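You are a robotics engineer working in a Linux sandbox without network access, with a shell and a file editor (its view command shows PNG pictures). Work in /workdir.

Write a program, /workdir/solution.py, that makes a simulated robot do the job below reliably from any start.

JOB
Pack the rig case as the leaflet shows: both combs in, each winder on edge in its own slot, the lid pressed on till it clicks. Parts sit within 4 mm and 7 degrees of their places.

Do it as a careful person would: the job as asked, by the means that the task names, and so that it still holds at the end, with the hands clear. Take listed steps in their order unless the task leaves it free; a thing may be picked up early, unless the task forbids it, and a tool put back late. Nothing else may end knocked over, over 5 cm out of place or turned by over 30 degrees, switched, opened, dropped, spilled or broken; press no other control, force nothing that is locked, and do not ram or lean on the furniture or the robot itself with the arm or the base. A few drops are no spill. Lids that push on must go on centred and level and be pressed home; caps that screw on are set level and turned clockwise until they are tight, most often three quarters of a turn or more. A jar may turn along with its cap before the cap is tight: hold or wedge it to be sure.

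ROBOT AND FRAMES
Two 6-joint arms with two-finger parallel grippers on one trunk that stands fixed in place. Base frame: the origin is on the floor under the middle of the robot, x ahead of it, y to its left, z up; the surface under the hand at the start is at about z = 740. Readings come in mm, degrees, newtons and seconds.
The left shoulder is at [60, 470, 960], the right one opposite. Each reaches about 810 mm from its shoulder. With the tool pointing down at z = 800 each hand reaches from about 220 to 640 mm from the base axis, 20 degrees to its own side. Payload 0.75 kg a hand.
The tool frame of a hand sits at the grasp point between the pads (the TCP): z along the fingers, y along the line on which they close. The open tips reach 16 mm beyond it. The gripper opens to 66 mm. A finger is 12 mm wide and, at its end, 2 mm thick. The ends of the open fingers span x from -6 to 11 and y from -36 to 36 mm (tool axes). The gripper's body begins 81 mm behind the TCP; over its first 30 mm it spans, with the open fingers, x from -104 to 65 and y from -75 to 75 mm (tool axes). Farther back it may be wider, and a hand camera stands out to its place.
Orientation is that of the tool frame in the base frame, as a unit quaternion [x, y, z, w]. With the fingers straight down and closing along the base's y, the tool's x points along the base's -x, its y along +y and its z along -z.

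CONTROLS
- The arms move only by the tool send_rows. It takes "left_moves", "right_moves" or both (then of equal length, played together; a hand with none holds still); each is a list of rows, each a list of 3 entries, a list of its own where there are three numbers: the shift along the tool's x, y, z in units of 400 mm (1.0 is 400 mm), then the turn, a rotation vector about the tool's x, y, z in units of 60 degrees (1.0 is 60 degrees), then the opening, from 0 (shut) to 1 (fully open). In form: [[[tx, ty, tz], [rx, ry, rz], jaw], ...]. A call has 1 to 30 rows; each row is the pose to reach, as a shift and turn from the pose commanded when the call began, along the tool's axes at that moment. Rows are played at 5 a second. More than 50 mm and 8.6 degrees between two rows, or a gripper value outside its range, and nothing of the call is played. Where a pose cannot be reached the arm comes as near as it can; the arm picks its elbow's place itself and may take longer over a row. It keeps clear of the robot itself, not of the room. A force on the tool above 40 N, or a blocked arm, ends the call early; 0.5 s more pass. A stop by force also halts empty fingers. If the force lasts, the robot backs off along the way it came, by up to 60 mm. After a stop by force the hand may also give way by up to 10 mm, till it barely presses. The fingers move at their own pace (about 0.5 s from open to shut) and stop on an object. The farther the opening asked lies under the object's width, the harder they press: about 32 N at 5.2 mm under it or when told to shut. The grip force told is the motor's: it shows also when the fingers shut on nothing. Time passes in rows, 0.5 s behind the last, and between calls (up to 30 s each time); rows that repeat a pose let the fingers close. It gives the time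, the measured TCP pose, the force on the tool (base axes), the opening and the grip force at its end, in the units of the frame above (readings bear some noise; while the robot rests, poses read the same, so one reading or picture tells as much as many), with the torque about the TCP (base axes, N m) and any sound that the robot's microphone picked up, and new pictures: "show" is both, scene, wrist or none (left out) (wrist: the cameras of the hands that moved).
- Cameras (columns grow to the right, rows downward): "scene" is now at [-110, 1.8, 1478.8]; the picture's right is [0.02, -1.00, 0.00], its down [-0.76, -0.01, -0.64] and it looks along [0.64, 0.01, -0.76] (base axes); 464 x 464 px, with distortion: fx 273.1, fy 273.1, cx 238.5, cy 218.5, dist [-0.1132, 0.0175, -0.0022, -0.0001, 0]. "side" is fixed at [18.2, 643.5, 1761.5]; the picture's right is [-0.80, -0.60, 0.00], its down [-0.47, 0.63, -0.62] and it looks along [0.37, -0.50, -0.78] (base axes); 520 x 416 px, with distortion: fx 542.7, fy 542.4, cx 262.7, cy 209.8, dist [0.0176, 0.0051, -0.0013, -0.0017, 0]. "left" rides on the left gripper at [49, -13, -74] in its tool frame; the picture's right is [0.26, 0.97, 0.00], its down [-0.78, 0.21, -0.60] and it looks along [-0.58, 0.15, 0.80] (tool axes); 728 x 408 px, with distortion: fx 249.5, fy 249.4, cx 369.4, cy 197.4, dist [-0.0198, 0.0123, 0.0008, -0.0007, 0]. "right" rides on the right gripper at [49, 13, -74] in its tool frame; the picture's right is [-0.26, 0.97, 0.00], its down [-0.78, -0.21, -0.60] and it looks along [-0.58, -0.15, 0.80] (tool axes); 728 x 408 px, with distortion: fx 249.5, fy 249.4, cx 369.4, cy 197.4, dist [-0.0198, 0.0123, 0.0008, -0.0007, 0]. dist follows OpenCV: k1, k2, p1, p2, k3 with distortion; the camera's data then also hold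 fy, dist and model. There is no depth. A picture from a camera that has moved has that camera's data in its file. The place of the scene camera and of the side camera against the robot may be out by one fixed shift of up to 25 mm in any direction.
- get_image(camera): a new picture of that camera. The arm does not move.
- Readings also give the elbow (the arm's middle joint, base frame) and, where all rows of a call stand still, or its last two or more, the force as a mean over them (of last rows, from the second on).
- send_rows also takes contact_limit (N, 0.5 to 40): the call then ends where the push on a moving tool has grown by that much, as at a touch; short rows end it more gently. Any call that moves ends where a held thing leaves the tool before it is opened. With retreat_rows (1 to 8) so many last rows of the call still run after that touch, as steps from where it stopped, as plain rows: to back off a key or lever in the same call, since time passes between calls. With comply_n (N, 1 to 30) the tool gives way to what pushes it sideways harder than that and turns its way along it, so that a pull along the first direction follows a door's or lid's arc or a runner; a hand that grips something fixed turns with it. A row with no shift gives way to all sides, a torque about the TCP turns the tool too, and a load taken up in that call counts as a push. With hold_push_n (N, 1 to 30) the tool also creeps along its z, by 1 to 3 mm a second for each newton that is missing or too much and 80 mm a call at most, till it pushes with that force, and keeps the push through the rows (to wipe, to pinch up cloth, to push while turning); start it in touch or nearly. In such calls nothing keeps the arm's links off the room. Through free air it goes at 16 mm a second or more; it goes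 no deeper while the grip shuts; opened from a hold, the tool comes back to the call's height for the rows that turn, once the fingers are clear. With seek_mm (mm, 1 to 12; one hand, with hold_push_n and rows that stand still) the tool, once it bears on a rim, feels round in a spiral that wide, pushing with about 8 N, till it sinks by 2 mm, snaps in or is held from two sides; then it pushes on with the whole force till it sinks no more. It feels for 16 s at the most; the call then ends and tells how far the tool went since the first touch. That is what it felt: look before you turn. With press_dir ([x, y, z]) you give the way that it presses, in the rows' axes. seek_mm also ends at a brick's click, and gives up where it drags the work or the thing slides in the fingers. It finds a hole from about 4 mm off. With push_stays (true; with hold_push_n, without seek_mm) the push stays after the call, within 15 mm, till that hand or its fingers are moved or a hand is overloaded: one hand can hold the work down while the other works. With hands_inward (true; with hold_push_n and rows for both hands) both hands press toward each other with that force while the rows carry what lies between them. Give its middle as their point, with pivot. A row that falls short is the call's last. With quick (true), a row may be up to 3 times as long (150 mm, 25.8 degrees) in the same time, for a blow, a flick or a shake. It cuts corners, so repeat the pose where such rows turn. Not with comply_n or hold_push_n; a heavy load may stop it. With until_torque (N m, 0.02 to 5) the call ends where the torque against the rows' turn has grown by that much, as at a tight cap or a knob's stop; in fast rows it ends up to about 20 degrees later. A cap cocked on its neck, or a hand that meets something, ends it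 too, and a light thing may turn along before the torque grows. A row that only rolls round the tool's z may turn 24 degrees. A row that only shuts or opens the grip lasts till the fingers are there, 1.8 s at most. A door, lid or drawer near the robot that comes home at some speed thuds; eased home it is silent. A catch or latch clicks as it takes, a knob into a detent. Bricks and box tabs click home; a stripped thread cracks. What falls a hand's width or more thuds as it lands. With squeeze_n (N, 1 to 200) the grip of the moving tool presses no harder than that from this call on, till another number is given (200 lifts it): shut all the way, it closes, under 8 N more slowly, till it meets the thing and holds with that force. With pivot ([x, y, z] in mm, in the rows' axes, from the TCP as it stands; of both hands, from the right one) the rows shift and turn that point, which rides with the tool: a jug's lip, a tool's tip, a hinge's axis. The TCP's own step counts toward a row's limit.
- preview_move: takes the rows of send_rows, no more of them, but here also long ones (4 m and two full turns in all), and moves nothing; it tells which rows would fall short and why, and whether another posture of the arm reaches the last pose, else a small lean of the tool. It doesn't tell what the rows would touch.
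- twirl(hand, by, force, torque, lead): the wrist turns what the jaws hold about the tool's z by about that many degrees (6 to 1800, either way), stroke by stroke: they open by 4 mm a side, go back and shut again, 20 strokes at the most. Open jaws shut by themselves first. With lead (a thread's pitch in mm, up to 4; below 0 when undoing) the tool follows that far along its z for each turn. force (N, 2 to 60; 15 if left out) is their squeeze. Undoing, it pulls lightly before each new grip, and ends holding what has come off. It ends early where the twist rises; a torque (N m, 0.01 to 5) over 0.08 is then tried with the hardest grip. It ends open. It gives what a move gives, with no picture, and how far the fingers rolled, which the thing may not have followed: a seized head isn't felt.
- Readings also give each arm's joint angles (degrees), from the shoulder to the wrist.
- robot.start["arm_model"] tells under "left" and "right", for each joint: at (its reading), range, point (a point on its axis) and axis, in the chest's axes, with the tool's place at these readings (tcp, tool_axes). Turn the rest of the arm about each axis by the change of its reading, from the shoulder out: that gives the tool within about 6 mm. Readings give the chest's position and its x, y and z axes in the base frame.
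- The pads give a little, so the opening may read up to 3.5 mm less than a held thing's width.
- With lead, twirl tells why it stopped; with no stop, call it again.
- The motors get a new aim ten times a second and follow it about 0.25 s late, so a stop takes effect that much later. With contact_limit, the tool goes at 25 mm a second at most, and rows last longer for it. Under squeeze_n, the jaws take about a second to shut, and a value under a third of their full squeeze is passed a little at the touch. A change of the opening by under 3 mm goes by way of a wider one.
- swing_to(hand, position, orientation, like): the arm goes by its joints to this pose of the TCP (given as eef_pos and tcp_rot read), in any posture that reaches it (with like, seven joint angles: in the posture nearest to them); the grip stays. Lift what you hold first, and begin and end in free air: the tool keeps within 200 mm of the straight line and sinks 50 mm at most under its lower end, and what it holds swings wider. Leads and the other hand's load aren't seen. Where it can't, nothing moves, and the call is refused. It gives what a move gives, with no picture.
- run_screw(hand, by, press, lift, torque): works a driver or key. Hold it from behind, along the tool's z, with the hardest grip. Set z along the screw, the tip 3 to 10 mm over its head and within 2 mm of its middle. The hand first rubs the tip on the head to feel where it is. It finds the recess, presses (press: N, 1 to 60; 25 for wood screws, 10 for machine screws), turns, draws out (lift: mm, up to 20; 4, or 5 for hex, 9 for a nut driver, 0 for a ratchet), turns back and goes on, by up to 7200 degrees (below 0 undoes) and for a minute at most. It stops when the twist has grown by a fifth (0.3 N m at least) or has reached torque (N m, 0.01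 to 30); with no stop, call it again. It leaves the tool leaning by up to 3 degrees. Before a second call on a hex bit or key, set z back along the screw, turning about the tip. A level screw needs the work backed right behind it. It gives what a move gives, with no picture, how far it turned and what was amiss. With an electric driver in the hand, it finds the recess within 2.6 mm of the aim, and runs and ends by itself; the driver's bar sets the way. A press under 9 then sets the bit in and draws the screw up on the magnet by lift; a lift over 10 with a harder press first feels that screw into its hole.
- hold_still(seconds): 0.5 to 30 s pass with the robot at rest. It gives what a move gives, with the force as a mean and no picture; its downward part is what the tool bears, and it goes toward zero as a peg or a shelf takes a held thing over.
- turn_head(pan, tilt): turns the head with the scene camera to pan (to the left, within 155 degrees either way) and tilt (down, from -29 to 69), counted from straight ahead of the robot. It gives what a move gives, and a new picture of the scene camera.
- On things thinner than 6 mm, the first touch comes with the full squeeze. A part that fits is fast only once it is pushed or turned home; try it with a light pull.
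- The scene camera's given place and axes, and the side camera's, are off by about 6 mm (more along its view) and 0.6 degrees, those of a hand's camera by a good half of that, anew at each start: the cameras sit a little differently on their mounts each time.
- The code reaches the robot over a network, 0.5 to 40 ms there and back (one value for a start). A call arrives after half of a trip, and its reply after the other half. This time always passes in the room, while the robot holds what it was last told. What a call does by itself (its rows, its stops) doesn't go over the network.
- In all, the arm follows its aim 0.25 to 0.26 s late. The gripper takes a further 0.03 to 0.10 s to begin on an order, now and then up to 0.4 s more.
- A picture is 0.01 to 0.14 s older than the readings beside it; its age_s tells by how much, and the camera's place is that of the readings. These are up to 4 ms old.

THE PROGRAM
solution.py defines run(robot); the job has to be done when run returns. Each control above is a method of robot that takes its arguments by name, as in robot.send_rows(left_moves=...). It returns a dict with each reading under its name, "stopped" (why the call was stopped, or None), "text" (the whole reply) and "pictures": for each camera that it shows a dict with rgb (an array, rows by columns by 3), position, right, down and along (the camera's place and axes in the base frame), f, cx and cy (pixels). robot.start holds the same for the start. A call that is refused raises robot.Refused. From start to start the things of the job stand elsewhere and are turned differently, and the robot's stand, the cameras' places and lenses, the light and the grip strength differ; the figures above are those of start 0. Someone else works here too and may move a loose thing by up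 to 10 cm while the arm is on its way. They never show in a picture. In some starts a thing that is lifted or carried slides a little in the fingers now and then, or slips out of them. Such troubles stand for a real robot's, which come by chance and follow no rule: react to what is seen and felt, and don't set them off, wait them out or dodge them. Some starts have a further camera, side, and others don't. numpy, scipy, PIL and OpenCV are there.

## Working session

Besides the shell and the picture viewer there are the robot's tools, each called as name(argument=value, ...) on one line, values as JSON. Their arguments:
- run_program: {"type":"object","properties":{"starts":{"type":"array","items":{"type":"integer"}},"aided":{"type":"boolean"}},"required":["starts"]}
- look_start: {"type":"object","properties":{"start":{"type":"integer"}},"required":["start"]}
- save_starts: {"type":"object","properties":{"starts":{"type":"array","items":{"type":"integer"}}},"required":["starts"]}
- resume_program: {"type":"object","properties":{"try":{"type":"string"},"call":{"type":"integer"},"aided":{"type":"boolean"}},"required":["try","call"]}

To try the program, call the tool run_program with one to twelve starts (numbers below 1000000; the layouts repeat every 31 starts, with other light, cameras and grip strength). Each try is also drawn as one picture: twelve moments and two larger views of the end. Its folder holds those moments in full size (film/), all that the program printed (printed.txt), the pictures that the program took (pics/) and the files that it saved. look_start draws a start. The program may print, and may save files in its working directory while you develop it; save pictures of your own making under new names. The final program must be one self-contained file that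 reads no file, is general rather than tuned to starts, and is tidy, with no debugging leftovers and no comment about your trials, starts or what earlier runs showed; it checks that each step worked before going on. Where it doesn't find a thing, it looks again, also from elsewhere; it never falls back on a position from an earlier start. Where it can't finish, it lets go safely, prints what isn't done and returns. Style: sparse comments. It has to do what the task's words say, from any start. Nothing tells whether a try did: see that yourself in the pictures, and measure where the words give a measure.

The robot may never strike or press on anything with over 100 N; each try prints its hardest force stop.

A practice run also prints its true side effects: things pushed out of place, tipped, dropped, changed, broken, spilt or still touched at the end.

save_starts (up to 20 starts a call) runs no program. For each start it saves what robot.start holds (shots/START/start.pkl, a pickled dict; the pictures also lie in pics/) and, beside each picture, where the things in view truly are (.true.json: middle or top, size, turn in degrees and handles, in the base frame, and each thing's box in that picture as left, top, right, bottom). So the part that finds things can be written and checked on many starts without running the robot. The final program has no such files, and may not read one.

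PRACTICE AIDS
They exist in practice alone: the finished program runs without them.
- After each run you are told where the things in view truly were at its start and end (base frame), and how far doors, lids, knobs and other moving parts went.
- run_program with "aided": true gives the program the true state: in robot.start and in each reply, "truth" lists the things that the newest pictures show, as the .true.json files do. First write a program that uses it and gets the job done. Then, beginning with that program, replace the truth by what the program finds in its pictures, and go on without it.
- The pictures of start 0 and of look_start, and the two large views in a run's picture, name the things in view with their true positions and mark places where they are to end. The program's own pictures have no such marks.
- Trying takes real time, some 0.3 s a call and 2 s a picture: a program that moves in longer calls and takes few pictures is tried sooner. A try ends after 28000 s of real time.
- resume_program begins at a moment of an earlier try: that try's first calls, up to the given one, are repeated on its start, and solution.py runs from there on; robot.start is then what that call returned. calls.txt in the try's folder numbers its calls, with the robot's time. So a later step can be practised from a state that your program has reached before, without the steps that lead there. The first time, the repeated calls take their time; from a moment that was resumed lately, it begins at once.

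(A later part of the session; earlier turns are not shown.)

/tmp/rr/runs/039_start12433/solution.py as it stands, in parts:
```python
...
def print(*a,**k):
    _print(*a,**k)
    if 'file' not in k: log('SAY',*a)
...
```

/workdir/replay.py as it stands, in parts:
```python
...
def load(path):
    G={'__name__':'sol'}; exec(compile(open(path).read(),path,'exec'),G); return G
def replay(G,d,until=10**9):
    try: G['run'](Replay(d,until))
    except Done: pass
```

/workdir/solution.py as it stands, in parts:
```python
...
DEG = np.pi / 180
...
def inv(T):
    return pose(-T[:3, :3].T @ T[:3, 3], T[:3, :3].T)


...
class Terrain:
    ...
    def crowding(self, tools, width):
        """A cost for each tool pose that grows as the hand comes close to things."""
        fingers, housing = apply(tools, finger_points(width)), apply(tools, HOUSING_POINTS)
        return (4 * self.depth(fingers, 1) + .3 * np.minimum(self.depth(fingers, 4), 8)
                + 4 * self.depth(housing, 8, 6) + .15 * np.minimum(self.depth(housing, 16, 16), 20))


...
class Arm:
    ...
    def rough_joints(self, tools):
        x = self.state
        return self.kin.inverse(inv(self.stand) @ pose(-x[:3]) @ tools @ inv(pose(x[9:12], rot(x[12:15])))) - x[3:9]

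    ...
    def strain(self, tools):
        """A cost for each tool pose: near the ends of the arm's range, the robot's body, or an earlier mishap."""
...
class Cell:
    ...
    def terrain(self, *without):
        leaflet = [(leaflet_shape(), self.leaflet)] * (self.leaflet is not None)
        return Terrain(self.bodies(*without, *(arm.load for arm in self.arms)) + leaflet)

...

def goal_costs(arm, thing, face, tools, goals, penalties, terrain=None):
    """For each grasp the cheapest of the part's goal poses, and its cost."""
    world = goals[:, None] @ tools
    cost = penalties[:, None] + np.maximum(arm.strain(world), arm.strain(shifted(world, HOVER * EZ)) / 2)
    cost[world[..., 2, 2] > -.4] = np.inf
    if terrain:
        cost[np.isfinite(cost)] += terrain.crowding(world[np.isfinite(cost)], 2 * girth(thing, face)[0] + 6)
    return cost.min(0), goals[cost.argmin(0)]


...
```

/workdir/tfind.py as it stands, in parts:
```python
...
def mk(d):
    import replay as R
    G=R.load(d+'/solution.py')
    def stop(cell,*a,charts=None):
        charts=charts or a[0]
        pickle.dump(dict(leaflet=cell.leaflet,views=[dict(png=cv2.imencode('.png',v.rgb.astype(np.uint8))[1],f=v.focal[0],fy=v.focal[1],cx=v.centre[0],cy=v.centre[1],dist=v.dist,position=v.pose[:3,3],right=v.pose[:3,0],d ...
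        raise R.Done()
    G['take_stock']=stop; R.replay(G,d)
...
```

```bash
cd /workdir && cat src/j_run.py src/e_arm.py
```

```text
# ---------------------------------------------------------------- the job

TRIES = 8
SURVEY = [(0, 70), (-140, 110), (-110, 290), (100, 290), (120, 110)]


def calibrate(cell, arm):
    """Looks over this arm's half of the board until it is known where its hand truly is; gives the charts."""
    for distance in (250, 220, 290):
        with contextlib.suppress(Setback):
            views = [cell.inspect(np.array([x, y * arm.side, 0.]), distance, [arm]) for x, y in SURVEY]
            if all(view.located for view in views[-3:]) and arm.mount_share > .75:
                arm.calibrated = True
                return [Chart(view) for view in views if view.located]
        arm.forget()
    raise Setback(f'the {arm.name} hand cannot make out the board')


def give_seats(cell, order):
    for comb, (kind, y) in zip(cell.combs, BAY.items()):
        comb.base, comb.seat = cell.case, pose((0, y, CASE_FLOOR + comb.half[2]))
        for winder in cell.winders:
            if winder.kind == kind:
                x, z = (order[kind].index(winder.colour) - 2) * SLOT_PITCH, COMB_BASE - comb.half[2] + winder.half[2]
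                winder.base, winder.seat = comb, pose((x, 0, z)) @ turn(EZ, 90)
    cell.lid.base, cell.lid.seat = cell.case, pose((CASE_FLANGE + cell.lid.half[2]) * EZ) @ turn(EZ, 90)


def prepare(cell):
    for arm in cell.arms:
        cell.swing(arm, cell.PARK)
        cell.parked.add(arm)
    chart, stand = overview(cell)
    charts = [chart]
    for arm in cell.arms:
        arm.stand = stand
        charts += calibrate(cell, arm)
        stand = shifted(stand, arm.state[:3])
    give_seats(cell, read_leaflet(cell, charts))
    take_stock(cell, charts=charts)
    if all(comb.pose is not None for comb in cell.combs):
        cell.combs[0].pose, cell.combs[1].pose = sorted((comb.pose for comb in cell.combs), key=lambda T: -T[1, 3])
    for thing in cell.things:
        thing.check_seat()


def next_part(cell, tries):
    """The leaflet's order; within a step the far slots come first, as the hand leans over the near ones."""
    steps = ['comb', *BAY, 'lid']
    return min((thing for thing in cell.things if not thing.packed), default=cell.lid,
               key=lambda thing: (steps.index(thing.kind), tries[thing] // 3, -thing.seat[0, 3]))


def work(cell):
    tries, checked = collections.Counter(), False
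    while not (cell.clicked and cell.lid.packed):
        thing = cell.due = next_part(cell, tries)
        tries[thing] += 1
        if tries[thing] > TRIES:
            raise Setback(f'gave up on the {thing.name}')
        try:
            if any(part.pose is None for part in cell.things):
                take_stock(cell)
            for part in cell.things:
                if part.hinders(thing, tries[thing] % 3 == 0):
                    pack(cell, part)
            if thing is cell.lid:
                checked = checked or audit(cell, cell.winders)
                if checked:
                    close_case(cell)
            elif not thing.packed and (tries[thing] == 1 or audit(cell, uppermost(cell))):
                checked = False
                pack(cell, thing)
        except Setback as trouble:
            print(f'{thing.name}: {trouble}')
            recover(cell)


def uppermost(cell):
    """The packed parts that carry no other."""
    packed = [thing for thing in cell.things if thing.packed]
    return [thing for thing in packed if all(other.base is not thing for other in packed)]


def close_case(cell):
    if not (cell.clicked or cell.lid.check_seat()):
        pack(cell, cell.lid)
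    press_lid(cell)
    audit(cell, [cell.lid])


def run(robot):
    cell = Cell(robot)
    try:
        prepare(cell)
        work(cell)
    except Setback as trouble:
        left_out = ', '.join(thing.name for thing in cell.things if not thing.packed)
        print(f'Stopped: {trouble}. Not in place: {left_out or "nothing"}. The lid is not pressed home.')
    else:
        print('The case is packed and its lid has clicked.')
    for arm in cell.arms:
        with contextlib.suppress(Setback):
            cell.park(arm)


# ---------------------------------------------------------------- an arm

class Setback(Exception):
    """A step did not work; the part has to be looked at and tried anew."""


class Arm:
    """One arm: its readings, its last command, and a running estimate of where its tool truly is.

    The estimate's state is a shift (3), joint offsets (6), a twist of the tool (6) and a local rest (6)."""

    BODY_FRONT = 163.
    LOCAL = spread(.7, .15)
    JITTER = spread(.15, .05)
    SAG = np.array([0, 0, .25, 0, .05, 0]) * DEG
    FRICTION = np.array([.13, 1.3, .38, .14, .24, .22]) * DEG
    BOUNDS = np.array([[-120, -60, 26, -115, 13, -170], [120, 69, 160, 115, 120, 170]]) * DEG
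    COMFORT = np.array([[-100, -40, 48, -85, 28, -160], [100, 61, 140, 85, 108, 160]]) * DEG

    def __init__(self, start, name):
        self.name = name
        self.side = 1 if name == 'left' else -1
        self.kin = Kinematics(start['arm_model'][name], np.array(start['chest position'], float))
        self.read(start)
        self.aim, self.jaw, self.in_step = self.q.copy(), WIDE, False
        self.way = np.zeros(6)
        self.trim = np.zeros((2, 6))
        self.stand = np.eye(4)
        self.forget()
        self.mount = self.told_mount = inv(self.kin.forward(self.q)) @ View(start['pictures'][name]).pose
        self.mount_share, self.calibrated = 0., False
        self.load = self.grip = self.source = None
        self.mishaps = []

    def forget(self):
        deviations = np.r_[[15, 15, 5], np.array([1, .8, 1, 2, 2, 2]) * DEG, [.5] * 3, [.25 * DEG] * 3, np.zeros(6)]
        self.state, self.cov, self.anchor = np.zeros(21), np.diag(deviations ** 2), self.q.copy()
        self.cov[15:, 15:] = self.LOCAL

    def read(self, reply):
        q = self.kin.angles(reply[self.name + '_joint angles'])
        told = pose(reply[self.name + '_eef_pos'], Rotation.from_quat(reply[self.name + '_tcp_rot']).as_matrix())
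        J, rounding = self.kin.jacobian(q), (.04 * DEG) ** 2
        rest = gap(self.kin.forward(q), told)
        self.q = q + rounding * J.T @ np.linalg.solve(rounding * J @ J.T + spread(.07, .05), rest)
        self.width = reply[self.name + '_grip_width']
        self.force = np.array(reply[self.name + '_ft_force'])

    def memory(self, q):
        return np.exp(-norm((q - self.anchor) * [1, 1, 1, .5, .5, .3]) / (120 * DEG))

    def tool_at(self, q):
        x = self.state
        T = self.stand @ self.kin.forward(q + x[3:9]) @ pose(x[9:12], rot(x[12:15]))
        return nudged(shifted(T, x[:3]), x[15:] * self.memory(q))

    @property
    def tool(self):
        return self.tool_at(self.q)

    def rough_joints(self, tools):
        x = self.state
        return self.kin.inverse(inv(self.stand) @ pose(-x[:3]) @ tools @ inv(pose(x[9:12], rot(x[12:15])))) - x[3:9]

    def joints(self, tool):
        """The readings at which the tool truly has this pose."""
        q = self.rough_joints(tool)
        if not np.isnan(q).any():
            q = self.rough_joints(nudged(tool, -self.state[15:] * self.memory(q)))
        if not ((q > self.BOUNDS[0] - 6 * DEG) & (q < self.BOUNDS[1] + 4 * DEG)).all():
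            raise Setback('out of reach')
        return q

    def room(self, tools, points):
        """For each tool pose, how far these points of the hand stay in front of the robot's body."""
        return apply(inv(shifted(self.stand, self.state[:3])) @ tools, points)[..., 0].min(-1) - self.BODY_FRONT

    def strain(self, tools):
        """A cost for each tool pose: near the ends of the arm's range, the robot's body, or an earlier mishap."""
        q = self.rough_joints(tools)
        used = np.nan_to_num((q[..., None, :] - self.COMFORT) / (self.BOUNDS - self.COMFORT), nan=2).clip(0)
        room = self.room(tools, HAND_CORNERS)
        cost = np.where(used < 1, 4 * used ** 2, np.inf).sum((-1, -2))
        cost += np.where(room > 0, 10 * (1 - room / 20).clip(0) ** 2, np.inf)
        return cost + sum(3 * np.exp(-(norm(np.nan_to_num(q) - mishap) / (20 * DEG)) ** 2) for mishap in self.mishaps)

    def leanings(self, point):
        """Frames at a point, turned all round and leaning more and more toward this arm."""
        sideways = unit(np.cross(point - apply(self.stand, self.kin.shoulder), EZ))
        return np.array([pose(point) @ turn(sideways, lean) @ turn(EZ, yaw)
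                         for lean in range(0, 61, 10) for yaw in range(0, 360, 20)])

    def camera_prior(self, doubt):
        """Brings the estimate to the present posture; gives the camera's pose, its sensitivity and its covariance."""
        keep = self.memory(self.q)
        fade = np.r_[np.ones(15), np.full(6, keep)]
        self.state, self.cov, self.anchor = self.state * fade, self.cov * np.outer(fade, fade), self.q.copy()
        self.cov[15:, 15:] += (1 - keep ** 2 + doubt) * self.LOCAL
        tool, J = self.tool, self.kin.jacobian(self.q + self.state[3:9])
        camera = tool @ self.mount
        L = lever(camera[:3, 3] - tool[:3, 3])
        H = L @ np.c_[np.eye(6, 3), twice(self.stand) @ J, twice(tool), np.eye(6)]
        return camera, H, H @ self.cov @ H.T + L @ self.JITTER @ L.T

    def absorb(self, H, prior, fit):
        """Takes in a fit of the camera against the fixed scene."""
        blend = self.cov @ H.T @ np.linalg.inv(np.eye(6) + fit.info @ prior)
        self.state = self.state - blend @ fit.pull
        cov = self.cov - blend @ fit.info @ H @ self.cov
        self.cov = (cov + cov.T) / 2

    def find_mount(self, view):
        """Places the camera on the hand by the outline of the fingers, if this picture shows it best so far."""
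        view.pose = self.told_mount
        fit = view.fit(finger_edges(self.width).moved, view.pose[:3, 3], spread([2.8, 2.8, 4.8], .25, view.pose))
        if fit.share > max(self.mount_share, .6):
            mount = inv(fit.motion) @ view.pose
            if norm(gap(mount, self.mount)) > 1:
                self.forget()
            self.mount, self.mount_share = mount, fit.share

    def lag(self, q, way):
        """How far the joints rest from their command after last turning `way` (-1 to 1 each)."""
        lag = self.SAG - way * self.FRICTION + (1 - way) / 2 * self.trim[0] + (1 + way) / 2 * self.trim[1]
        reach = self.kin.upper * np.sin(q[1] + self.kin.bend) + self.kin.fore * np.sin(q[1] + q[2])
        lag[1] += .003 * DEG * reach
        return lag

    def astray(self, aim):
        """Whether the arm rests farther from a command than sag, friction and the push on the tool explain."""
        rest = aim + self.lag(self.q, np.zeros(6))
        excess = norm((abs(self.q - rest) - self.FRICTION).clip(0)) / DEG
        mm, degrees = apart(self.kin.forward(rest), self.kin.forward(self.q))
        return excess > 3 + .1 * abs(self.force[2]) and (mm > 25 or degrees > 3)

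    def aims(self, path):
        """Commands, a row each, that make the readings follow a path in spite of sag and friction."""
        aims, before = [self.aim], self.q
        for q in path:
            self.way = np.clip(self.way + (q - before) / (self.FRICTION * .04 + .015 * DEG), -1, 1)
            aim = np.clip(q - self.lag(q, self.way), *(self.kin.limits + [.3 * DEG, -.3 * DEG]).T)
            aims += list(np.linspace(aims[-1], aim, int(self.strides(aims[-1], aim)) + 2)[1:])
            before = q
        return aims[1:]

    def shift_for(self, offset, point):
        """The shift of the command that moves a point of the hand by `offset`, given the joints' play."""
        J, offset = self.kin.jacobian(self.aim), offset @ self.stand[:3, :3]
        effect = (lever((point - self.tool[:3, 3]) @ self.stand[:3, :3]) @ J)[:3]
        extra = lattice((-4, -4, -4), (4, 4, 2), (.25, .25, 1))
        lead = self.way * self.FRICTION + (offset + extra) @ np.linalg.inv(J)[:, :3].T
        miss = (lead - np.clip(lead, -self.FRICTION, self.FRICTION)) @ effect.T - offset
        return offset + extra[np.argmin(miss ** 2 @ [1, 1, .15] + extra ** 2 @ [.015, .015, .03])]

    def learn_lag(self, before, gain):
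        turned = (self.q - before) * self.way
        surprise = np.clip(self.q - self.aim - self.lag(self.q, self.way), -.6 * DEG, .6 * DEG)
        for j in np.flatnonzero((abs(self.way) > .8) & (turned > -.05 * DEG)):
            k = int(self.way[j] > 0)
            self.trim[k, j] = np.clip(self.trim[k, j] + gain * surprise[j], -DEG, DEG)

    def rows(self, aims):
        start = inv(self.kin.forward(self.aim))
        steps = [start @ self.kin.forward(q) for q in aims]
        return [[np.round(T[:3, 3] / 400, 7).tolist(), np.round(rotvec(T) / (60 * DEG), 7).tolist(), self.jaw / WIDE]
                for T in steps]

    def strides(self, a, b):
        """The length of a move between two postures, in longest rows."""
        twist = self.kin.jacobian((a + b) / 2) @ (b - a)
        return max(norm(twist[:3]) / 48, norm(twist[3:]) / (8.3 * DEG), abs(b - a).max() / (12 * DEG))

    def paced(self, postures, pace):
        """A path from here through the postures at up to `pace` strides a row, easing in and out."""
        postures = np.array([self.q, *postures])
        marks = np.cumsum([0] + [self.strides(a, b) + 1e-6 for a, b in zip(postures, postures[1:])])
        count = np.arange(1, marks[-1] / pace + 3)
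        speed = np.minimum(np.minimum(count, count[::-1]) / 3, 1)
        at = np.cumsum(speed) / speed.sum() * marks[-1]
        return list(np.transpose([np.interp(at, marks, joint) for joint in postures.T]))

    def line(self, start, end):
        twist = gap(start, end)
        steps = int(norm(twist[:3]) / 6 + norm(twist[3:]) / (3 * DEG)) + 1
        return [self.joints(nudged(start, twist * (k + 1) / steps)) for k in range(steps)]

    def outline(self):
        """Points of the hand and of its load, in the tool's frame."""
        load = [apply(self.grip, self.load.hull)] if self.load else []
        return np.vstack([finger_points(self.width), HOUSING_POINTS, *load])
```

```bash
cd /workdir && export OMP_NUM_THREADS=1; for r in 026_start9325 025_start6210 032_start9310; do echo == $r; ls runs/$r; grep -n -E "plan|held|cramp|aside" runs/$r/log.txt | cut -c1-170 | head -24; done; cat rec.py
```

```text
== 026_start9325
calls.txt
film
film.png
log.txt
pics
printed.txt
rec.pkl
solution.py
37:[43 82s]  held [-0. 0. -0.]
67:[76 132s]  held [0. -0. 0.]
99:[113 183s]  held [0. 5. -0.]
119:[134 209s]  held [-0. 6. -0.]
141:[158 237s]  held [0. 4. 0.]
162:[180 263s]  held [0. 1. 0.]
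193:[208 300s]  held [-0. -1. -0.]
221:[235 334s]  held [-0. 2. 0.]
252:[263 370s]  held [-0. 1. -0.]
286:[293 407s]  held [0. -0. -0.]
309:[309 426s] PLAN short yellow winder at [1.1 190.3 15.5] left aside cost 12.88 face 0 pad [0. 0. 8.] pitch 16.0 skew [0. 0. 0.] goal [-130. 120. 15.] lean 0.0
317:[319 439s]  held [0. -1. -0.]
337:[343 476s]  held [-0. 0. 0.]
359:[360 496s] PLAN short red winder at [-91. 190.4 14.9] left aside cost 7.39 face 0 pad [0. 0. 8.] pitch 16.0 skew [0. 0. 0.] goal [-130. 90. 15.] lean 0.0
367:[371 514s]  held [0. -0. -0.]
387:[393 546s]  held [-0. 2. -0.]
407:[407 563s] PLAN short orange winder at [-44.9 190.5 14.8] left aside cost 6.12 face 0 pad [0. 0. 8.] pitch 16.0 skew [0. 0. 0.] goal [-145. 90. 15.] lean 0.0
415:[419 582s]  held [0. -1. -0.]
435:[441 615s]  held [-0. -4. -0.]
456:[455 631s] PLAN short green winder at [120.2 307.8 16.5] left aside cost 6.28 face 0 pad [0. 0. 8.] pitch 24.0 skew [0. 0. 0.] goal [-130. 60. 15.] lean 0.0
464:[466 650s]  held [0. 9. 0.]
486:[489 685s]  held [0. -3. -0.]
511:[507 705s] PLAN short blue winder at [122.7 108.5 13.9] left aside cost 31.51 face 0 pad [12. 0. 8.] pitch 24.0 skew [-29.8 -4.2 15.6] goal [-115. 30. 15.] lean 0.0
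519:[519 725s]  held [0. 2. -0.]
== 025_start6210
calls.txt
film
film.png
log.txt
pics
printed.txt
rec.pkl
solution.py
39:[46 92s]  held [0. -1. -0.]
71:[81 144s]  held [-1. -0. 1.]
105:[118 201s]  held [-0. 1. 0.]
125:[139 227s]  held [-0. -3. 0.]
146:[161 253s]  held [-0. -1. 0.]
166:[182 277s]  held [-0. -2. 0.]
187:[204 303s]  held [-0. -0. 0.]
207:[226 329s]  held [-0. -1. -0.]
243:[267 406s]  held [-0. 0. -0.]
263:[289 431s]  held [-0. -2. 0.]
310:[332 492s]  held [0. 2. -0.]
339:[359 529s]  held [-0. 1. 0.]
367:[384 565s]  held [0. 0. -0.]
397:[411 602s]  held [0. 1. 0.]
421:[429 626s] PLAN short yellow winder at [1.3 190.1 15.1] left aside cost 11.2 face 0 pad [0. 0. 8.] pitch 16.0 skew [0. 0. 0.] goal [-130. 120. 15.] lean 0.0
429:[439 639s]  held [0. -1. -0.]
449:[462 676s]  held [-0. -0. 0.]
474:[482 699s] PLAN short red winder at [-170.1 223.2 15.5] left aside cost 6.82 face 0 pad [0. 0. 8.] pitch 16.0 skew [0. 0. 0.] goal [-145. 120. 15.] lean 0.0
482:[493 717s]  held [0. -2. -0.]
502:[516 752s]  held [-0. 0. 0.]
523:[530 769s] PLAN short orange winder at [-45.1 189.9 15.1] left aside cost 5.71 face 0 pad [0. 0. 8.] pitch 16.0 skew [0. 0. 0.] goal [-130. 90. 15.] lean 0.0
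531:[541 787s]  held [0. 0. 0.]
551:[564 824s]  held [-0. 1. 0.]
572:[578 840s] PLAN short green winder at [93.2 189.8 15. ] left aside cost 9.06 face 0 pad [12. 0. 8.] pitch 24.0 skew [-10. 0. 0.] goal [-130. 60. 15.] lean 0.0
== 032_start9310
calls.txt
film
film.png
log.txt
pics
printed.txt
rec.pkl
solution.py
38:[44 86s]  held [1. 17. -1.]
57:[65 112s]  held [0. -0. 1.]
91:[101 164s]  held [-0. -1. -0.]
127:[139 225s]  held [0. -0. 0.]
172:[182 298s]  held [-0. 2. -0.]
193:[205 326s]  held [-0. -6. -0.]
213:[226 351s]  held [-0. -1. 0.]
256:[262 399s]  held [0. -2. 0.]
285:[289 432s]  held [-0. 0. -0.]
317:[316 467s]  held [-0. -1. -0.]
353:[348 506s]  held [-0. 1. 0.]
376:[364 525s] PLAN short yellow winder at [0.2 190. 13.4] left aside cost 12.82 face 0 pad [0. 0. 8.] pitch 16.0 skew [0. 0. 0.] goal [-130. 120. 15.] lean 0.0
384:[375 539s]  held [0. -0. -0.]
404:[399 575s]  held [-0. -1. -0.]
423:[414 593s] PLAN short red winder at [-170. 223.2 15.1] left aside cost 7.05 face 0 pad [0. 0. 8.] pitch 16.0 skew [0. 0. 0.] goal [-145. 90. 15.] lean 0.0
431:[426 614s]  held [0. -1. -0.]
451:[449 650s]  held [-0. 0. -0.]
471:[465 670s] PLAN short orange winder at [-46.2 189.8 13.9] left aside cost 6.09 face 0 pad [0. 0. 8.] pitch 16.0 skew [0. 0. 0.] goal [-130. 60. 15.] lean 0.0
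479:[477 689s]  held [-0. 1. -0.]
499:[500 722s]  held [0. -0. -0.]
521:[515 739s] PLAN short green winder at [93.5 190. 15.3] left aside cost 8.39 face 0 pad [0. 0. 8.] pitch 32.0 skew [-10. 0. -0.] goal [-130. 60. 15.] lean 0.0
529:[526 758s]  held [-0. 2. 0.]
549:[548 791s]  held [-0. -1. -0.]
579:[575 829s]  held [0. 5. -0.]


import os, pickle, time, traceback
_F=[None]
def log(*a):
    if _F[0] is None: _F[0]=open(os.environ.get('LOGF','log.txt'),'w')
    with np.printoptions(precision=1,suppress=True,linewidth=200):
        print('[%d %.0fs]'%(Rec.n,Rec.t),*[round(float(x),2) if isinstance(x,(float,np.floating)) else ' '.join(str(x).split()).replace('[ ','[') for x in a],file=_F[0],flush=True)
class Rec:
    n=0;t=0;truth=[];all={};origin=None
    def __init__(s,robot):
        for h in ('left','right'):
            if h not in robot.start['pictures']: robot.start['pictures'][h]=robot.get_image(camera=h)['pictures'][h]
        s.r=robot;s.start=robot.start;s.Refused=robot.Refused;s.f=None if type(robot).__name__=='Replay' else open('rec.pkl','wb');s.put('start',{},s.start)
    def put(s,name,kw,r):
        if isinstance(r,dict):
            Rec.t=r.get('t',Rec.t)
            if r.get('pictures'):
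                Rec.truth=[t for t in r.get('truth',[]) if 'yaw' in t]
                for t in Rec.truth:
                    if t['name']=='case kit board' and Rec.origin is None: Rec.origin=np.array(t['centre'])+[25,0,2]
                    Rec.all[t['name']+(str(np.round(np.array(t['centre'])/20)) if 'comb' in t['name'] else '')]=t
            r={**r,'pictures':{c:{k:v for k,v in p.items() if k!='rgb'} for c,p in r.get('pictures',{}).items()}}
        if s.f: pickle.dump((name,kw,r),s.f);s.f.flush()
    def __getattr__(s,name):
        def call(**kw):
            Rec.n+=1
            try: r=getattr(s.r,name)(**kw)
            except s.Refused as e:
                s.put(name,kw,str(e)); log('REFUSED',name,e); raise
            s.put(name,kw,r)
            if r.get('stopped'): log('STOPPED',r['stopped'])
            for k in r:
                if not k.startswith(('left','right','chest','head')) and k not in ('stopped','text','t','truth','pictures','taken'): log('EXTRA',k,r[k])
            return r
        return call
def true_near(thing):
    c=[t for t in Rec.truth if thing.name in t['name']]
    if not c or thing.pose is None or Rec.origin is None: return ''
    t=min(c,key=lambda t:norm(np.array(t['centre'])-Rec.origin-thing.pose[:3,3]))
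    yaw=np.arctan2(thing.pose[1,0],thing.pose[0,0])/DEG-t['yaw']-90*(thing.kind=='comb')
    return 'est-true %s yaw %.1f tilt %.1f/%d'%(np.round(thing.pose[:3,3]+Rec.origin-t['centre'],1),(yaw+90)%180-90,np.arccos(np.clip(thing.pose[2,2],-1,1))/DEG,t['tilt'])
def tw(t): return np.r_[t[:3],t[3:]/DEG]
def note(tag,thing=None,goal=None): log('   ',tag,*(['off',tw(gap(goal,thing.pose))] if thing else []))
_print=print
def print(*a,**k):
    _print(*a,**k)
    if 'file' not in k: log('SAY',*a)
def _wrap(owner,name,after):
    f=getattr(owner,name) if not isinstance(owner,dict) else owner[name]
    def g(*a,**k):
        t=time.process_time(); r=f(*a,**k); _T[name]=_T.get(name,0)+time.process_time()-t; after(r,*a,**k); return r
    if isinstance(owner,dict): owner[name]=g
    else: setattr(owner,name,g)
_T={}
def _keep(r,v,*a,**k): v.last=r; v.fits=getattr(v,'fits',[])+[r]
_wrap(View,'locate',_keep); _wrap(View,'track',_keep)
def _look(v,cell,arm,**k): v.n=Rec.n; log('  look',arm.name,'' if v.located else 'UNLOCATED','' if arm.calibrated else 'mount %.2f'%arm.mount_share,'n',v.last.matched,'share',v.last.share,'corr',tw(gap(v.last.motion@v.last.pose,v.last.pose)),'w',arm.width); HOOK('look',v,cell,arm)
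_wrap(Cell,'look',_look)
def _follow(r,cell,v,thing,*a,**k): (thing.packed and norm(v.pose[:3,3]-thing.pose[:3,3])>150 and r) or log('    follow',thing.name,r,v.last.matched,v.last.share,'moved',tw(gap(inv(v.last.motion)@v.last.pose,v.last.pose)),true_near(thing)); HOOK('follow',v,cell,thing)
_wrap(Cell,'follow',_follow)
def _move(r,cell,arm,postures,*a,**k): norm(gap(arm.tool_at(postures[-1]),arm.tool)[:3])>7 and log('      move',arm.name,'err',tw(gap(arm.tool_at(postures[-1]),arm.tool)),'dq*10',(arm.q-postures[-1])/DEG*10,'q',np.round(arm.q/DEG))
_wrap(Cell,'move',_move)
def _plan(p,cell,thing,giver=None):
    U=turn(EX,-90*p.face)
    log('PLAN',thing.name,'at',thing.pose[:3,3],p.arm.name,p.purpose,'cost',p.cost,'face',p.face,'pad',apply(U@p.held,PAD),'pitch',np.arcsin((U@p.held)[2,0])/DEG,'skew',gap(U@p.held,U@p.grasp)[3:]/DEG,'goal',p.goal[:3,3],'lean',np.arccos(min(1,abs(p.goal[2,2])))/DEG)
_wrap(globals(),'plan_move',_plan)
def HOOK(*a): pass
cv2.setNumThreads(1)
_run=run
def run(robot):
    try: _run(Rec(robot))
    except Exception:
        log(traceback.format_exc()); print('CRASH',traceback.format_exc()[-300:])
    log('cpu',time.process_time(),{k:round(v,1) for k,v in _T.items()})
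```

```bash
cd /workdir && cat src/f_cell.py
```

```text
# ---------------------------------------------------------------- moving and looking

class Cell:
    """The robot and what it knows of the table, in the frame of the board."""

    PARK = np.array([0, 0, 88, 0, 75, 0]) * DEG

    def __init__(self, robot):
        self.robot = robot
        self.arms = [Arm(robot.start, name) for name in ('left', 'right')]
        self.board, self.case = (board_shape(), np.eye(4)), Thing('case', 'case')
        self.case.pose, self.case.packed = np.eye(4), True
        self.leaflet = self.due = None
        self.combs = [Thing('comb', 'comb') for _ in BAY]
        self.winders = [Thing(kind, colour) for kind in BAY for colour in COLOURS]
        self.lid = Thing('lid', 'blue')
        self.things = self.combs + self.winders + [self.lid]
        self.parked = set()
        self.clicked = False

    def other(self, arm):
        return self.arms[arm is self.arms[0]]

    def bodies(self, *without):
        return [self.board] + [t.body for t in [self.case] + self.things if t.pose is not None and t not in without]

    def terrain(self, *without):
        leaflet = [(leaflet_shape(), self.leaflet)] * (self.leaflet is not None)
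        return Terrain(self.bodies(*without, *(arm.load for arm in self.arms)) + leaflet)

    def call(self, control, **arguments):
        try:
            reply = control(**arguments)
        except self.robot.Refused as refusal:
            raise Setback(str(refusal)) from refusal
        self.clicked |= self.due is self.lid and any(sound in str(reply.get('heard')) for sound in ('snap', 'click'))
        for arm in self.arms:
            arm.read(reply)
            if arm.load:
                arm.load.pose = arm.tool @ arm.grip
        for thing in self.things:
            if thing.pose is not None:
                thing.last_seen = thing.pose
        return reply

    def conclude(self, arm, reply, aim):
        trouble = reply['stopped'] or arm.astray(aim) and 'the arm fell short'
        arm.aim = arm.q.copy() if trouble else aim
        arm.in_step &= not trouble and 'out of reach' not in reply['text']
        for hand in self.arms:
            if hand.load and hand.width < 4:
                hand.load.pose = None
                hand.load, trouble = None, 'slipped out of the fingers'
        if trouble:
            raise Setback(trouble)

    def swing(self, arm, q):
        """Moves by an absolute order, after which the commanded pose is known exactly."""
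        T, arm.way = arm.kin.forward(q), np.sign(q - arm.q)
        reply = self.call(self.robot.swing_to, hand=arm.name, position=T[:3, 3].tolist(),
                          orientation=Rotation.from_matrix(T[:3, :3]).as_quat().tolist())
        arm.in_step = True
        self.conclude(arm, reply, q)

    def play(self, arm, aims, **options):
        for chunk in np.array_split(aims, (len(aims) + 20) // 21):
            reply = self.call(self.robot.send_rows, **{arm.name + '_moves': arm.rows(chunk)}, **options)
            self.conclude(arm, reply, chunk[-1])
        return reply

    def move(self, arm, postures, pace=.8):
        before = arm.q
        self.play(arm, arm.aims(arm.paced(postures, pace)))
        arm.learn_lag(before, .25)

    def glide(self, arm, *tools, pace=.25):
        """Moves the tool through these poses along straight lines."""
        self.move(arm, [q for a, b in zip((arm.tool, *tools), tools) for q in arm.line(a, b)], pace)

    def shift(self, arm, shifts):
        """Shifts the command without turning it; the arm follows such rows more exactly."""
        aim, q, start = arm.aim, arm.q, arm.kin.forward(arm.aim)
        aims = arm.kin.inverse(np.array([shifted(start, offset) for offset in shifts]))
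        if not (aims[:, 1] < arm.kin.limits[1, 1]).all():
            raise Setback('out of reach')
        self.play(arm, aims)
        asked, turned = arm.aim - aim, arm.q - q
        arm.way = np.clip(arm.way + (asked - turned) / arm.FRICTION + turned * (asked * turned > 0) / (.1 * DEG), -1, 1)

    def nudge(self, arm, offset, point):
        rows = int(np.clip(norm(offset) / 2, 2, 10))
        self.shift(arm, np.linspace(0, arm.shift_for(np.asarray(offset), point), rows + 1)[1:])

    def roll(self, arm, angle):
        """Turns the last joint alone, taking up its play."""
        play, arm.way[5] = (np.sign(angle) - arm.way[5]) * arm.FRICTION[5], np.sign(angle)
        self.play(arm, [arm.aim + np.eye(6)[5] * (angle + play)])

    def wiggle(self, arm, radius, sink):
        phase = np.arange(1, 21) / 20
        size = radius * np.minimum(phase / .75, (1 - phase) / .25)
        self.shift(arm, np.c_[size * np.cos(21 * phase), size * np.sin(21 * phase), -sink * phase])

    def set_jaw(self, arm, width):
        arm.jaw = float(np.clip(width, 0, WIDE))
        self.play(arm, [arm.aim])

    def withdraw(self, arm, height=45):
        """Draws the open fingers up in their own plane."""
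        across = arm.tool[:3, 1]
        self.glide(arm, shifted(arm.tool, height * unit(EZ - across * across[2])), pace=.3)

    def travel(self, arm, goal):
        """Moves by the joints to a posture, on the flattest arc that clears the table's things and the robot."""
        if not arm.in_step:
            self.swing(arm, arm.q - np.array([0, 4, 0, 0, 0, 0]) * DEG)
        terrain, outline = self.terrain(), arm.outline()
        share = np.linspace(0, 1, int(np.clip(2 * arm.strides(arm.q, goal), 4, 24)))[:, None]
        arcs = []
        for up, forth in itertools.product((0, 2, 5, 9, 14, 20), (0, 5, 11)):
            bump = np.sin(np.pi * share).clip(0) ** .7 * DEG * np.array([0, -1.5 * up, up - forth, 0, .3 * up, 0])
            path = arm.q + share * (goal - arm.q) + bump
            tools = np.array([arm.tool_at(q) for q in path])
            depth = terrain.depth(apply(tools, outline), 16, 20) + (20 - arm.room(tools, outline)).clip(0)
            arcs.append((10 * (depth - np.interp(share[:, 0], (0, 1), depth[[0, -1]])).max() + up + 4 * forth, path))
        note('arc %d' % np.argmin([arc[0] for arc in arcs])) if np.argmin([arc[0] for arc in arcs]) % 3 else 0
        self.move(arm, cheapest(arcs)[1][1:])

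    def park(self, arm):
        if arm not in self.parked:
            self.travel(arm, np.r_[self.PARK[:5], np.clip(arm.q[5], -2, 2)])
            self.parked.add(arm)

    def transit(self, arm, tool):
        """Brings the tool over the table; the other arm makes way unless it holds something."""
        goal = arm.joints(tool)
        if not self.other(arm).load:
            self.park(self.other(arm))
        self.parked.discard(arm)
        self.travel(arm, goal)

    def inspect(self, target, distance, arms, spent=(), toward=EZ):
        """Looks at a point from as near `toward` as is handy, and from none of the places `spent`."""
        terrain, options = self.terrain(), []
        for arm in arms:
            eyes = arm.leanings(target) @ pose(distance * EZ)
            tools = eyes @ DOWN @ turn(EY, 16) @ pose(-arm.mount[:3, 3])
            way = np.nan_to_num(abs(arm.rough_joints(tools) - arm.q)).max(1)
            cost = arm.strain(tools) + 16 * (1 - eyes[:, :3, 2] @ toward) + way / 2 + (arm in self.parked)
            cost += terrain.depth(apply(tools, arm.outline()), 16, 30)
            cost += sum(4 * np.exp(-(norm(eyes[:, :3, 3] - place) / 60) ** 2) for place in spent)
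            options.append((cost.min(), arm, tools[cost.argmin()]))
        cost, arm, tool = cheapest(options)
        if cost > 40:
            raise Setback('no view of that place')
        arm.jaw = WIDE
        self.transit(arm, tool)
        return self.look(arm)

    def look(self, arm):
        """Takes a picture with the hand's camera and corrects the arm's estimate by it."""
        view = View(self.play(arm, [arm.aim], show='wrist')['pictures'][arm.name])
        if not arm.calibrated:
            arm.find_mount(view)
        view.pose = arm.tool @ arm.mount
        for hand in self.arms:
            for hull in finger_hulls(hand.width) + list(HAND_CORNERS.reshape(-1, 8, 3)) * (hand is not arm):
                view.hide(apply(hand.tool, hull))
        fixed, loose = self.bodies()[:2], self.bodies()[2:]
        for doubt in (0, 30) if arm.calibrated else (0,):
            view.pose, H, prior = arm.camera_prior(doubt)
            fit = view.locate(fixed, loose, prior, wide=np.trace(prior) > 6)
            view.located = fit.share > .55 and fit.matched > 40 and (arm.calibrated or fit.weakest > .35)
            if view.located:
                arm.absorb(H, prior, fit)
                break
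        view.pose = arm.tool @ arm.mount
        if arm.load:
            arm.load.pose = arm.tool @ arm.grip
        return view

    def follow(self, view, thing, cov, rivals=(), least=.5):
        """Corrects a part's pose by a picture, also trying the poses `rivals`; tells whether the part was there."""
        others = self.bodies(thing)

        def best(fit, poses):
            return max([fit] + [view.track((thing.shape, T), others, cov) for T in poses],
                       key=lambda rival: rival.evidence * (1.2 if rival is fit else 1))

        fit = best(view.track(thing.body, others, cov), rivals)
        if thing.colour in COLOURS:
            offset, unexplained = view.slide(thing, fit.pose, others)
            if unexplained > (15 if thing.winder else 30):
                return False
            if norm(offset) > 3:
                fit = view.track((thing.shape, fit.pose @ pose(offset)), others, cov)
        elif thing.kind == 'comb' and not thing.packed and all(thing is not arm.load for arm in self.arms):
            if view.belies(thing, fit.pose):
                fit = view.track((thing.shape, fit.pose @ turn(EX, 180)), others, cov)
            if fit.share < .85 and view.sees(apply(fit.pose, thing.patch)).mean() > .7:
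                fit = best(fit, [fit.pose @ pose(side * SLOT_PITCH * EX) for side in SIDES])
        found = fit.share > least and fit.matched > 20
        if found:
            thing.pose = fit.pose
        return found

    def follow_case(self, view):
        """Corrects the case and the combs in it, within the play that their stops leave them."""
        for thing in [self.case] + [comb for comb in self.combs if comb.packed]:
            self.follow(view, thing, np.diag((.6 * PLAY) ** 2))
            thing.pose = nudged(thing.home, np.clip(gap(thing.home, thing.pose), -PLAY, PLAY))

    def confirm(self, view, thing):
        """Tells whether a picture shows the part right down in its place."""
        play = ([2, .7, .2], [.5, .3, 1]) if thing.winder else ([.6, .6, .2], [.1, .1, .4])
        fit = view.track((thing.shape, thing.home), self.bodies(thing), spread(*play, thing.home))
        note('confirm %s %d %.2f' % (thing.name, fit.matched, fit.share))
        if fit.share > .7 and fit.matched > 30:
            thing.pose = fit.pose
            return thing.check_seat()
        return False

    def follow_load(self, arm, view, rivals=()):
        """Corrects where the load sits; a winder held by its faces can only slide and swivel in the pads' plane."""
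        thing, pad = arm.load, arm.tool @ pose(PAD + .2 * arm.side * EY)
        snug = spread([2, .3, 2], [.8, 3, 1], pad)
        attempts = [(snug, .5), (9 * snug, .6), (snug, .33)]
        if thing.winder and arm.width < 15:
            held = inv(pad) @ thing.pose
            held = pose(R=rot(np.cross(held[:3, 1], EY) * np.sign(held[1, 1]))) @ held
            held[1, 3] = 0
            thing.pose = pad @ held
            rivals = [pad @ turn(EY, 10 * side) @ held for side in SIDES]
            attempts[0] = spread([3.5, .14, 3.5], [.45, 6, .35], pad), .33
        L = lever(gap(pad, thing.pose)[:3])
        if not any(self.follow(view, thing, L @ cov @ L.T, rivals, least) for cov, least in attempts):
            raise Setback('not seen in the hand')
        arm.grip = inv(arm.tool) @ thing.pose
```

```bash
cd /workdir && export OMP_NUM_THREADS=1; cat > tcramp.py <<'E'
import sys
from replay import *
import numpy as np
d='runs/'+sys.argv[1]; G=load(d+'/solution.py'); os.environ['LOGF']='/tmp/l_'+sys.argv[1]
pick=G['pick']; inv=G['inv']; DEG=G['DEG']; out=[]
def p(cell,thing,plan,giver=None):
    pick(cell,thing,plan,giver)
    arm=plan.arm; tool=plan.goal@inv(arm.grip); t0=plan.goal@plan.held; T=cell.terrain()
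    with np.printoptions(precision=1,suppress=True,linewidth=200):
        print(G['Rec'].n,thing.name,plan.purpose,'cost %.1f'%plan.cost,'strain %.1f/%.1f'%(arm.strain(t0),arm.strain(tool)),'crowd %.1f/%.1f'%(T.crowding(t0,arm.width+6),T.crowding(tool,arm.width+6)),'q0',arm.rough_joints(t0)/DEG,'q',arm.rough_joints(tool)/DEG, G['tw'](G['gap'](plan.held,inv(arm.grip))),flush=True)
        if plan.purpose=='home':
            c,g=G['goal_costs'](arm,thing,plan.face,inv(arm.grip)[None],*G['homes'](thing),T)
            t=g[0]@inv(arm.grip)
            print('      rechosen cost %.1f strain %.1f crowd %.1f'%(c[0],arm.strain(t),T.crowding(t,arm.width+6)),'lean',np.arccos(abs(plan.goal[2,2]))/DEG,np.arccos(abs(g[0][2,2]))/DEG,arm.rough_joints(t)/DEG)
G['pick']=p
replay(G,d,int(sys.argv[2]))
E
for a in "026_start9325 300" "025_start6210 340" "032_start9310 270"; do (timeout 550 python3 tcramp.py $a > /tmp/tc_${a% *}.txt 2>&1 &) ; done; sleep 100; tail -n 40 /tmp/tc_*.txt; nproc
```

```text
==> /tmp/tc_025_start6210.txt <==
46 comb home cost 1.7 strain 0.0/0.0 crowd 0.0/0.0 q0 [-50.2  60.7  51.5  34.2  50.5 117.9] q [-49.9  61.1  50.7  33.1  50.9 118.7] [ 0.5  0.1 -1.1 -0.3  0.7  0.2]
      rechosen cost 0.0 strain 0.0 crowd 0.0 lean 0.0 0.0 [-49.9  61.1  50.7  33.1  50.9 118.7]
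81 comb home cost 15.4 strain 0.1/0.2 crowd 0.0/0.0 q0 [  43.1   60.7   45.3  -12.    62.4 -132.1] q [  43.6   61.5   43.   -13.3   65.  -130.5] [ 0.4 -0.   3.4  1.4  0.2 -1.2]
      rechosen cost 0.3 strain 0.2 crowd 0.0 lean 0.009669103745832807 0.009669103745832807 [  43.6   61.5   43.   -13.3   65.  -130.5]
118 long green winder home cost 14.8 strain 5.2/inf crowd 0.9/0.4 q0 [-26.8  68.9  35.3 -36.8  58.8 -93.5] q [-26.9  69.   34.5 -35.7  59.4 -94.4] [ 0.3 -0.2  1.   0.  -0.7 -0.1]
      rechosen cost 10.4 strain 2.7 crowd 0.6 lean 6.063700688495134 8.063625313278255 [-27.2  66.8  39.2 -36.4  55.8 -91.7]
139 long green winder home cost 15.4 strain 5.3/inf crowd 0.0/1.2 q0 [-28.1  69.   35.3 -36.3  56.4 -93.4] q [-27.3  69.   36.6 -40.8  55.8 -89.4] [ 0.  -0.3 -0.2  0.1  3.1 -0.3]
      rechosen cost 14.9 strain 2.8 crowd 1.1 lean 8.063625313278255 10.063579747951538 [-27.6  67.1  40.7 -41.8  52.6 -86.4]
161 long green winder home cost 15.4 strain 5.3/inf crowd 0.0/0.6 q0 [-28.1  69.   35.3 -36.3  56.4 -93.4] q [-27.7  69.1  35.7 -37.9  56.2 -91.9] [ 0.9 -0.3 -1.3  0.1  1.1 -0.1]
      rechosen cost 14.4 strain 2.8 crowd 0.4 lean 8.063625313278255 10.063579747951538 [-28.   67.1  40.  -38.8  52.8 -89. ]
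182 long green winder home cost 15.4 strain 5.3/inf crowd 0.0/0.9 q0 [-28.1  69.   35.3 -36.2  56.4 -93.4] q [-27.5  69.   36.3 -39.4  55.9 -90.5] [ 0.9 -0.3 -1.   0.1  2.1 -0.2]
      rechosen cost 14.7 strain 2.8 crowd 0.8 lean 8.063625313278255 10.063579747951538 [-27.7  67.1  40.5 -40.3  52.7 -87.6]
204 long green winder home cost 16.1 strain 5.3/inf crowd 0.9/1.0 q0 [-26.8  68.9  35.2 -36.8  58.8 -93.5] q [-26.7  69.2  34.9 -36.9  58.9 -93.5] [ 0.1 -0.3 -0.8  0.1  0.1 -0. ]
      rechosen cost 11.1 strain 2.9 crowd 1.1 lean 6.063700688495134 8.063625313278255 [-27.   67.   39.5 -37.6  55.4 -90.7]
226 long green winder home cost 15.2 strain 5.3/inf crowd 0.0/0.4 q0 [-28.1  69.   35.3 -36.2  56.4 -93.4] q [-28.   69.3  35.1 -37.2  56.3 -92.8] [-0.5 -0.2 -1.   0.1  0.7  0. ]
      rechosen cost 14.4 strain 3.0 crowd 0.3 lean 8.063625313278255 10.063579747951538 [-28.2  67.2  39.5 -38.   52.9 -90. ]
long green winder: does not sit right
267 long green winder home cost 15.1 strain 5.1/inf crowd 0.0/0.0 q0 [-28.3  68.8  35.3 -35.5  56.4 -94. ] q [-28.3  69.3  34.5 -35.1  56.7 -94.5] [-0.4 -0.3 -1.5  0.1 -0.2  0. ]
      rechosen cost 14.2 strain 3.1 crowd 0.0 lean 8.163378439154382 10.160606903517719 [-28.6  67.2  39.  -35.9  53.1 -91.7]
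289 long green winder home cost 14.3 strain 5.1/4.9 crowd 0.6/1.4 q0 [-27.   68.7  35.3 -36.   58.7 -94. ] q [-26.4  68.7  36.3 -39.   58.2 -91.4] [ 0.1 -0.2 -0.5  0.1  2.1 -0.1]
      rechosen cost 10.3 strain 4.9 crowd 1.4 lean 6.167931247366821 6.167931247366821 [-26.4  68.7  36.3 -39.   58.2 -91.4]
long orange winder: not seen between the fingers
332 long orange winder home cost 10.2 strain 2.5/3.2 crowd 0.0/0.0 q0 [ -30.9   66.    37.6  -26.7   60.1 -103.7] q [ -31.5   66.4   35.1  -23.8   62.3 -106.6] [-1.1 -0.1  4.8 -0.  -2.   0.1]
      rechosen cost 5.0 strain 3.2 crowd 0.0 lean 4.0628321073078135 4.0628321073078135 [ -31.5   66.4   35.1  -23.8   62.3 -106.6]

==> /tmp/tc_026_start9325.txt <==
43 comb home cost 1.6 strain 0.0/0.0 crowd 0.0/0.0 q0 [-49.9  60.2  52.6  32.9  49.1 115.6] q [-49.7  60.2  52.5  32.4  49.  115.9] [-0.7 -0.  -0.2  0.3 -0.3  0. ]
      rechosen cost 0.0 strain 0.0 crowd 0.0 lean 0.0 0.0 [-49.7  60.2  52.5  32.4  49.  115.9]
76 comb home cost 5.5 strain 0.3/0.3 crowd 0.0/0.0 q0 [  43.3   62.    43.   -13.2   64.6 -134.3] q [  43.3   62.3   42.6  -13.    65.1 -134.4] [-0.5  0.2 -0.2 -0.1  0.3 -0.1]
      rechosen cost 0.3 strain 0.3 crowd 0.0 lean 0.005839908977411256 0.005839908977411256 [  43.3   62.3   42.6  -13.    65.1 -134.4]
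113 long green winder home cost 12.9 strain 3.3/2.9 crowd 0.9/36.1 q0 [-26.3  67.4  38.5 -38.6  56.3 -94.6] q [-25.2  67.4  41.2 -45.9  54.7 -88.3] [ 0.3  0.2 -2.  -0.  -4.9  0.2]
      rechosen cost 43.0 strain 2.9 crowd 36.1 lean 6.0829666632022406 6.0829666632022406 [-25.2  67.4  41.2 -45.9  54.7 -88.3]
134 long green winder home cost 12.9 strain 3.3/2.3 crowd 0.9/36.9 q0 [-26.4  67.4  38.5 -38.6  56.2 -94.5] q [-24.9  66.8  42.4 -47.9  54.5 -86.4] [-0.2  0.2  1.5  0.  -6.3  0.1]
      rechosen cost 42.8 strain 4.3 crowd 36.7 lean 6.0829666632022406 4.083417566767041 [-24.6  68.6  38.6 -46.9  57.4 -89.5]
158 long green winder home cost 12.8 strain 3.2/2.7 crowd 0.9/19.5 q0 [-26.4  67.3  38.6 -38.6  56.1 -94.5] q [-25.3  67.   41.1 -44.6  55.1 -89.2] [-1.   0.2 -0.3 -0.  -4.  -0. ]
      rechosen cost 26.2 strain 2.7 crowd 19.5 lean 6.0829666632022406 6.0829666632022406 [-25.3  67.   41.1 -44.6  55.1 -89.2]
180 long green winder home cost 12.8 strain 3.2/3.1 crowd 0.9/1.3 q0 [-26.4  67.3  38.6 -38.6  56.1 -94.5] q [-26.1  67.3  39.2 -40.   55.8 -93.2] [-0.5  0.2 -0.7 -0.  -0.9 -0. ]
      rechosen cost 8.5 strain 3.1 crowd 1.3 lean 6.0829666632022406 6.0829666632022406 [-26.1  67.3  39.2 -40.   55.8 -93.2]
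208 long orange winder home cost 4.7 strain 0.9/0.8 crowd 0.9/1.3 q0 [-29.5  64.5  44.2 -39.4  53.3 -96.7] q [-29.4  64.4  44.7 -40.5  53.  -95.7] [-0.2 -0.2 -0.   0.   0.8  0.1]
      rechosen cost 3.9 strain 0.8 crowd 1.3 lean 4.066617845910302 4.066617845910302 [-29.4  64.4  44.7 -40.5  53.  -95.7]
235 long blue winder home cost 1.1 strain 0.3/0.7 crowd 0.1/0.0 q0 [ -33.6   62.7   44.3  -28.8   56.  -108. ] q [ -34.    63.6   41.9  -26.6   57.6 -110.2] [-1.3 -0.2  0.2  0.  -1.5 -0. ]
      rechosen cost 1.2 strain 0.7 crowd 0.0 lean 2.0716185672810807 2.0716185672810807 [ -34.    63.6   41.9  -26.6   57.6 -110.2]
263 long yellow winder home cost 1.2 strain 0.1/0.3 crowd 1.0/1.2 q0 [ -36.7   61.2   44.4  -20.    60.7 -116.8] q [ -37.1   62.1   42.4  -18.6   62.2 -118.1] [-0.9 -0.2 -0.6  0.1 -1.1  0.1]
      rechosen cost 1.5 strain 0.3 crowd 1.2 lean 0.10829376391117426 0.10829376391117426 [ -37.1   62.1   42.4  -18.6   62.2 -118.1]
293 long red winder home cost 0.0 strain 0.0/0.0 crowd 0.0/0.0 q0 [ -38.3   55.2   56.4  -21.    54.7 -115.5] q [ -38.4   55.2   56.3  -20.9   54.6 -116. ] [-0.8 -0.2  0.5 -0.   0.   0.3]
      rechosen cost 0.0 strain 0.0 crowd 0.0 lean 0.11462900857272515 0.11462900857272515 [ -38.4   55.2   56.3  -20.9   54.6 -116. ]

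==> /tmp/tc_032_start9310.txt <==
44 comb home cost 1.7 strain 0.0/0.0 crowd 0.0/0.5 q0 [-50.2  61.   50.7  34.   51.3 118.4] q [-54.2  57.4  64.8  64.7  43.5  87.5] [ -5.1   0.1   7.6  -0.7 -16.8   0.8]
      rechosen cost 0.5 strain 0.0 crowd 0.5 lean 0.0 0.0 [-54.2  57.4  64.8  64.7  43.5  87.5]
65 comb home cost 1.4 strain 0.0/0.0 crowd 0.0/0.0 q0 [-50.2  61.   50.7  34.   51.2 118.4] q [-50.   60.9  51.1  33.3  50.7 119.3] [-0.6  0.2 -2.  -0.1  0.5 -0.6]
      rechosen cost 0.0 strain 0.0 crowd 0.0 lean 0.0 0.0 [-50.   60.9  51.1  33.3  50.7 119.3]
101 comb home cost 7.8 strain 0.1/0.0 crowd 0.0/0.0 q0 [  43.    61.6   45.9  -19.2   55.8 -127.9] q [  43.2   61.1   47.2  -20.2   54.8 -127. ] [ 0.4 -0.  -0.1  0.1  0.8  0. ]
      rechosen cost 0.0 strain 0.0 crowd 0.0 lean 0.017550463725039708 0.017550463725039708 [  43.2   61.1   47.2  -20.2   54.8 -127. ]
139 long green winder home cost 15.5 strain 2.8/3.2 crowd 0.8/0.9 q0 [-25.8  66.9  39.3 -37.5  57.7 -91.2] q [-25.9  67.3  38.5 -37.2  58.1 -91.6] [ 0.5  0.2 -0.6 -0.1  0.1 -0.1]
      rechosen cost 8.1 strain 3.2 crowd 0.9 lean 6.070102286961085 6.070102286961085 [-25.9  67.3  38.5 -37.2  58.1 -91.6]
long green winder: does not sit right
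182 long green winder home cost 19.2 strain 5.2/inf crowd 0.0/0.0 q0 [-28.2  68.9  35.4 -35.9  56.1 -94. ] q [-28.7  69.7  33.1 -32.9  57.3 -96.8] [-0.5 -0.2 -0.9  0.  -1.9  0. ]
      rechosen cost 14.5 strain 3.4 crowd 0.0 lean 8.005877522784802 10.005865953827572 [-29.   67.4  38.  -33.5  53.5 -94.1]
205 long green winder home cost 14.6 strain 5.1/inf crowd 0.8/3.0 q0 [-26.9  68.8  35.4 -36.4  58.5 -94. ] q [-25.4  69.1  38.8 -45.9  56.4 -85.7] [ 0.4 -0.3 -5.7  0.1  6.3  0.1]
      rechosen cost 13.0 strain 2.9 crowd 3.0 lean 6.005896734133879 8.005877522784802 [-25.6  67.4  42.4 -46.9  53.6 -82.6]
226 long green winder home cost 14.6 strain 5.1/4.9 crowd 0.8/1.0 q0 [-26.9  68.8  35.4 -36.4  58.5 -94. ] q [-26.7  68.6  35.9 -37.3  58.3 -93.2] [ 0.6 -0.2  0.4  0.   0.6 -0. ]
      rechosen cost 9.8 strain 4.9 crowd 1.0 lean 6.005896734133879 6.005896734133879 [-26.7  68.6  35.9 -37.3  58.3 -93.2]
262 long orange winder home cost 9.8 strain 1.7/1.0 crowd 0.0/0.0 q0 [ -29.6   65.1   39.2  -27.6   61.5 -103.3] q [ -29.1   64.2   41.3  -30.1   60.3 -101.1] [ 0.4 -0.2  2.9 -0.   1.9 -0. ]
      rechosen cost 1.5 strain 1.0 crowd 0.0 lean 1.9874214900026412 1.9874214900026412 [ -29.1   64.2   41.3  -30.1   60.3 -101.1]
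1
```

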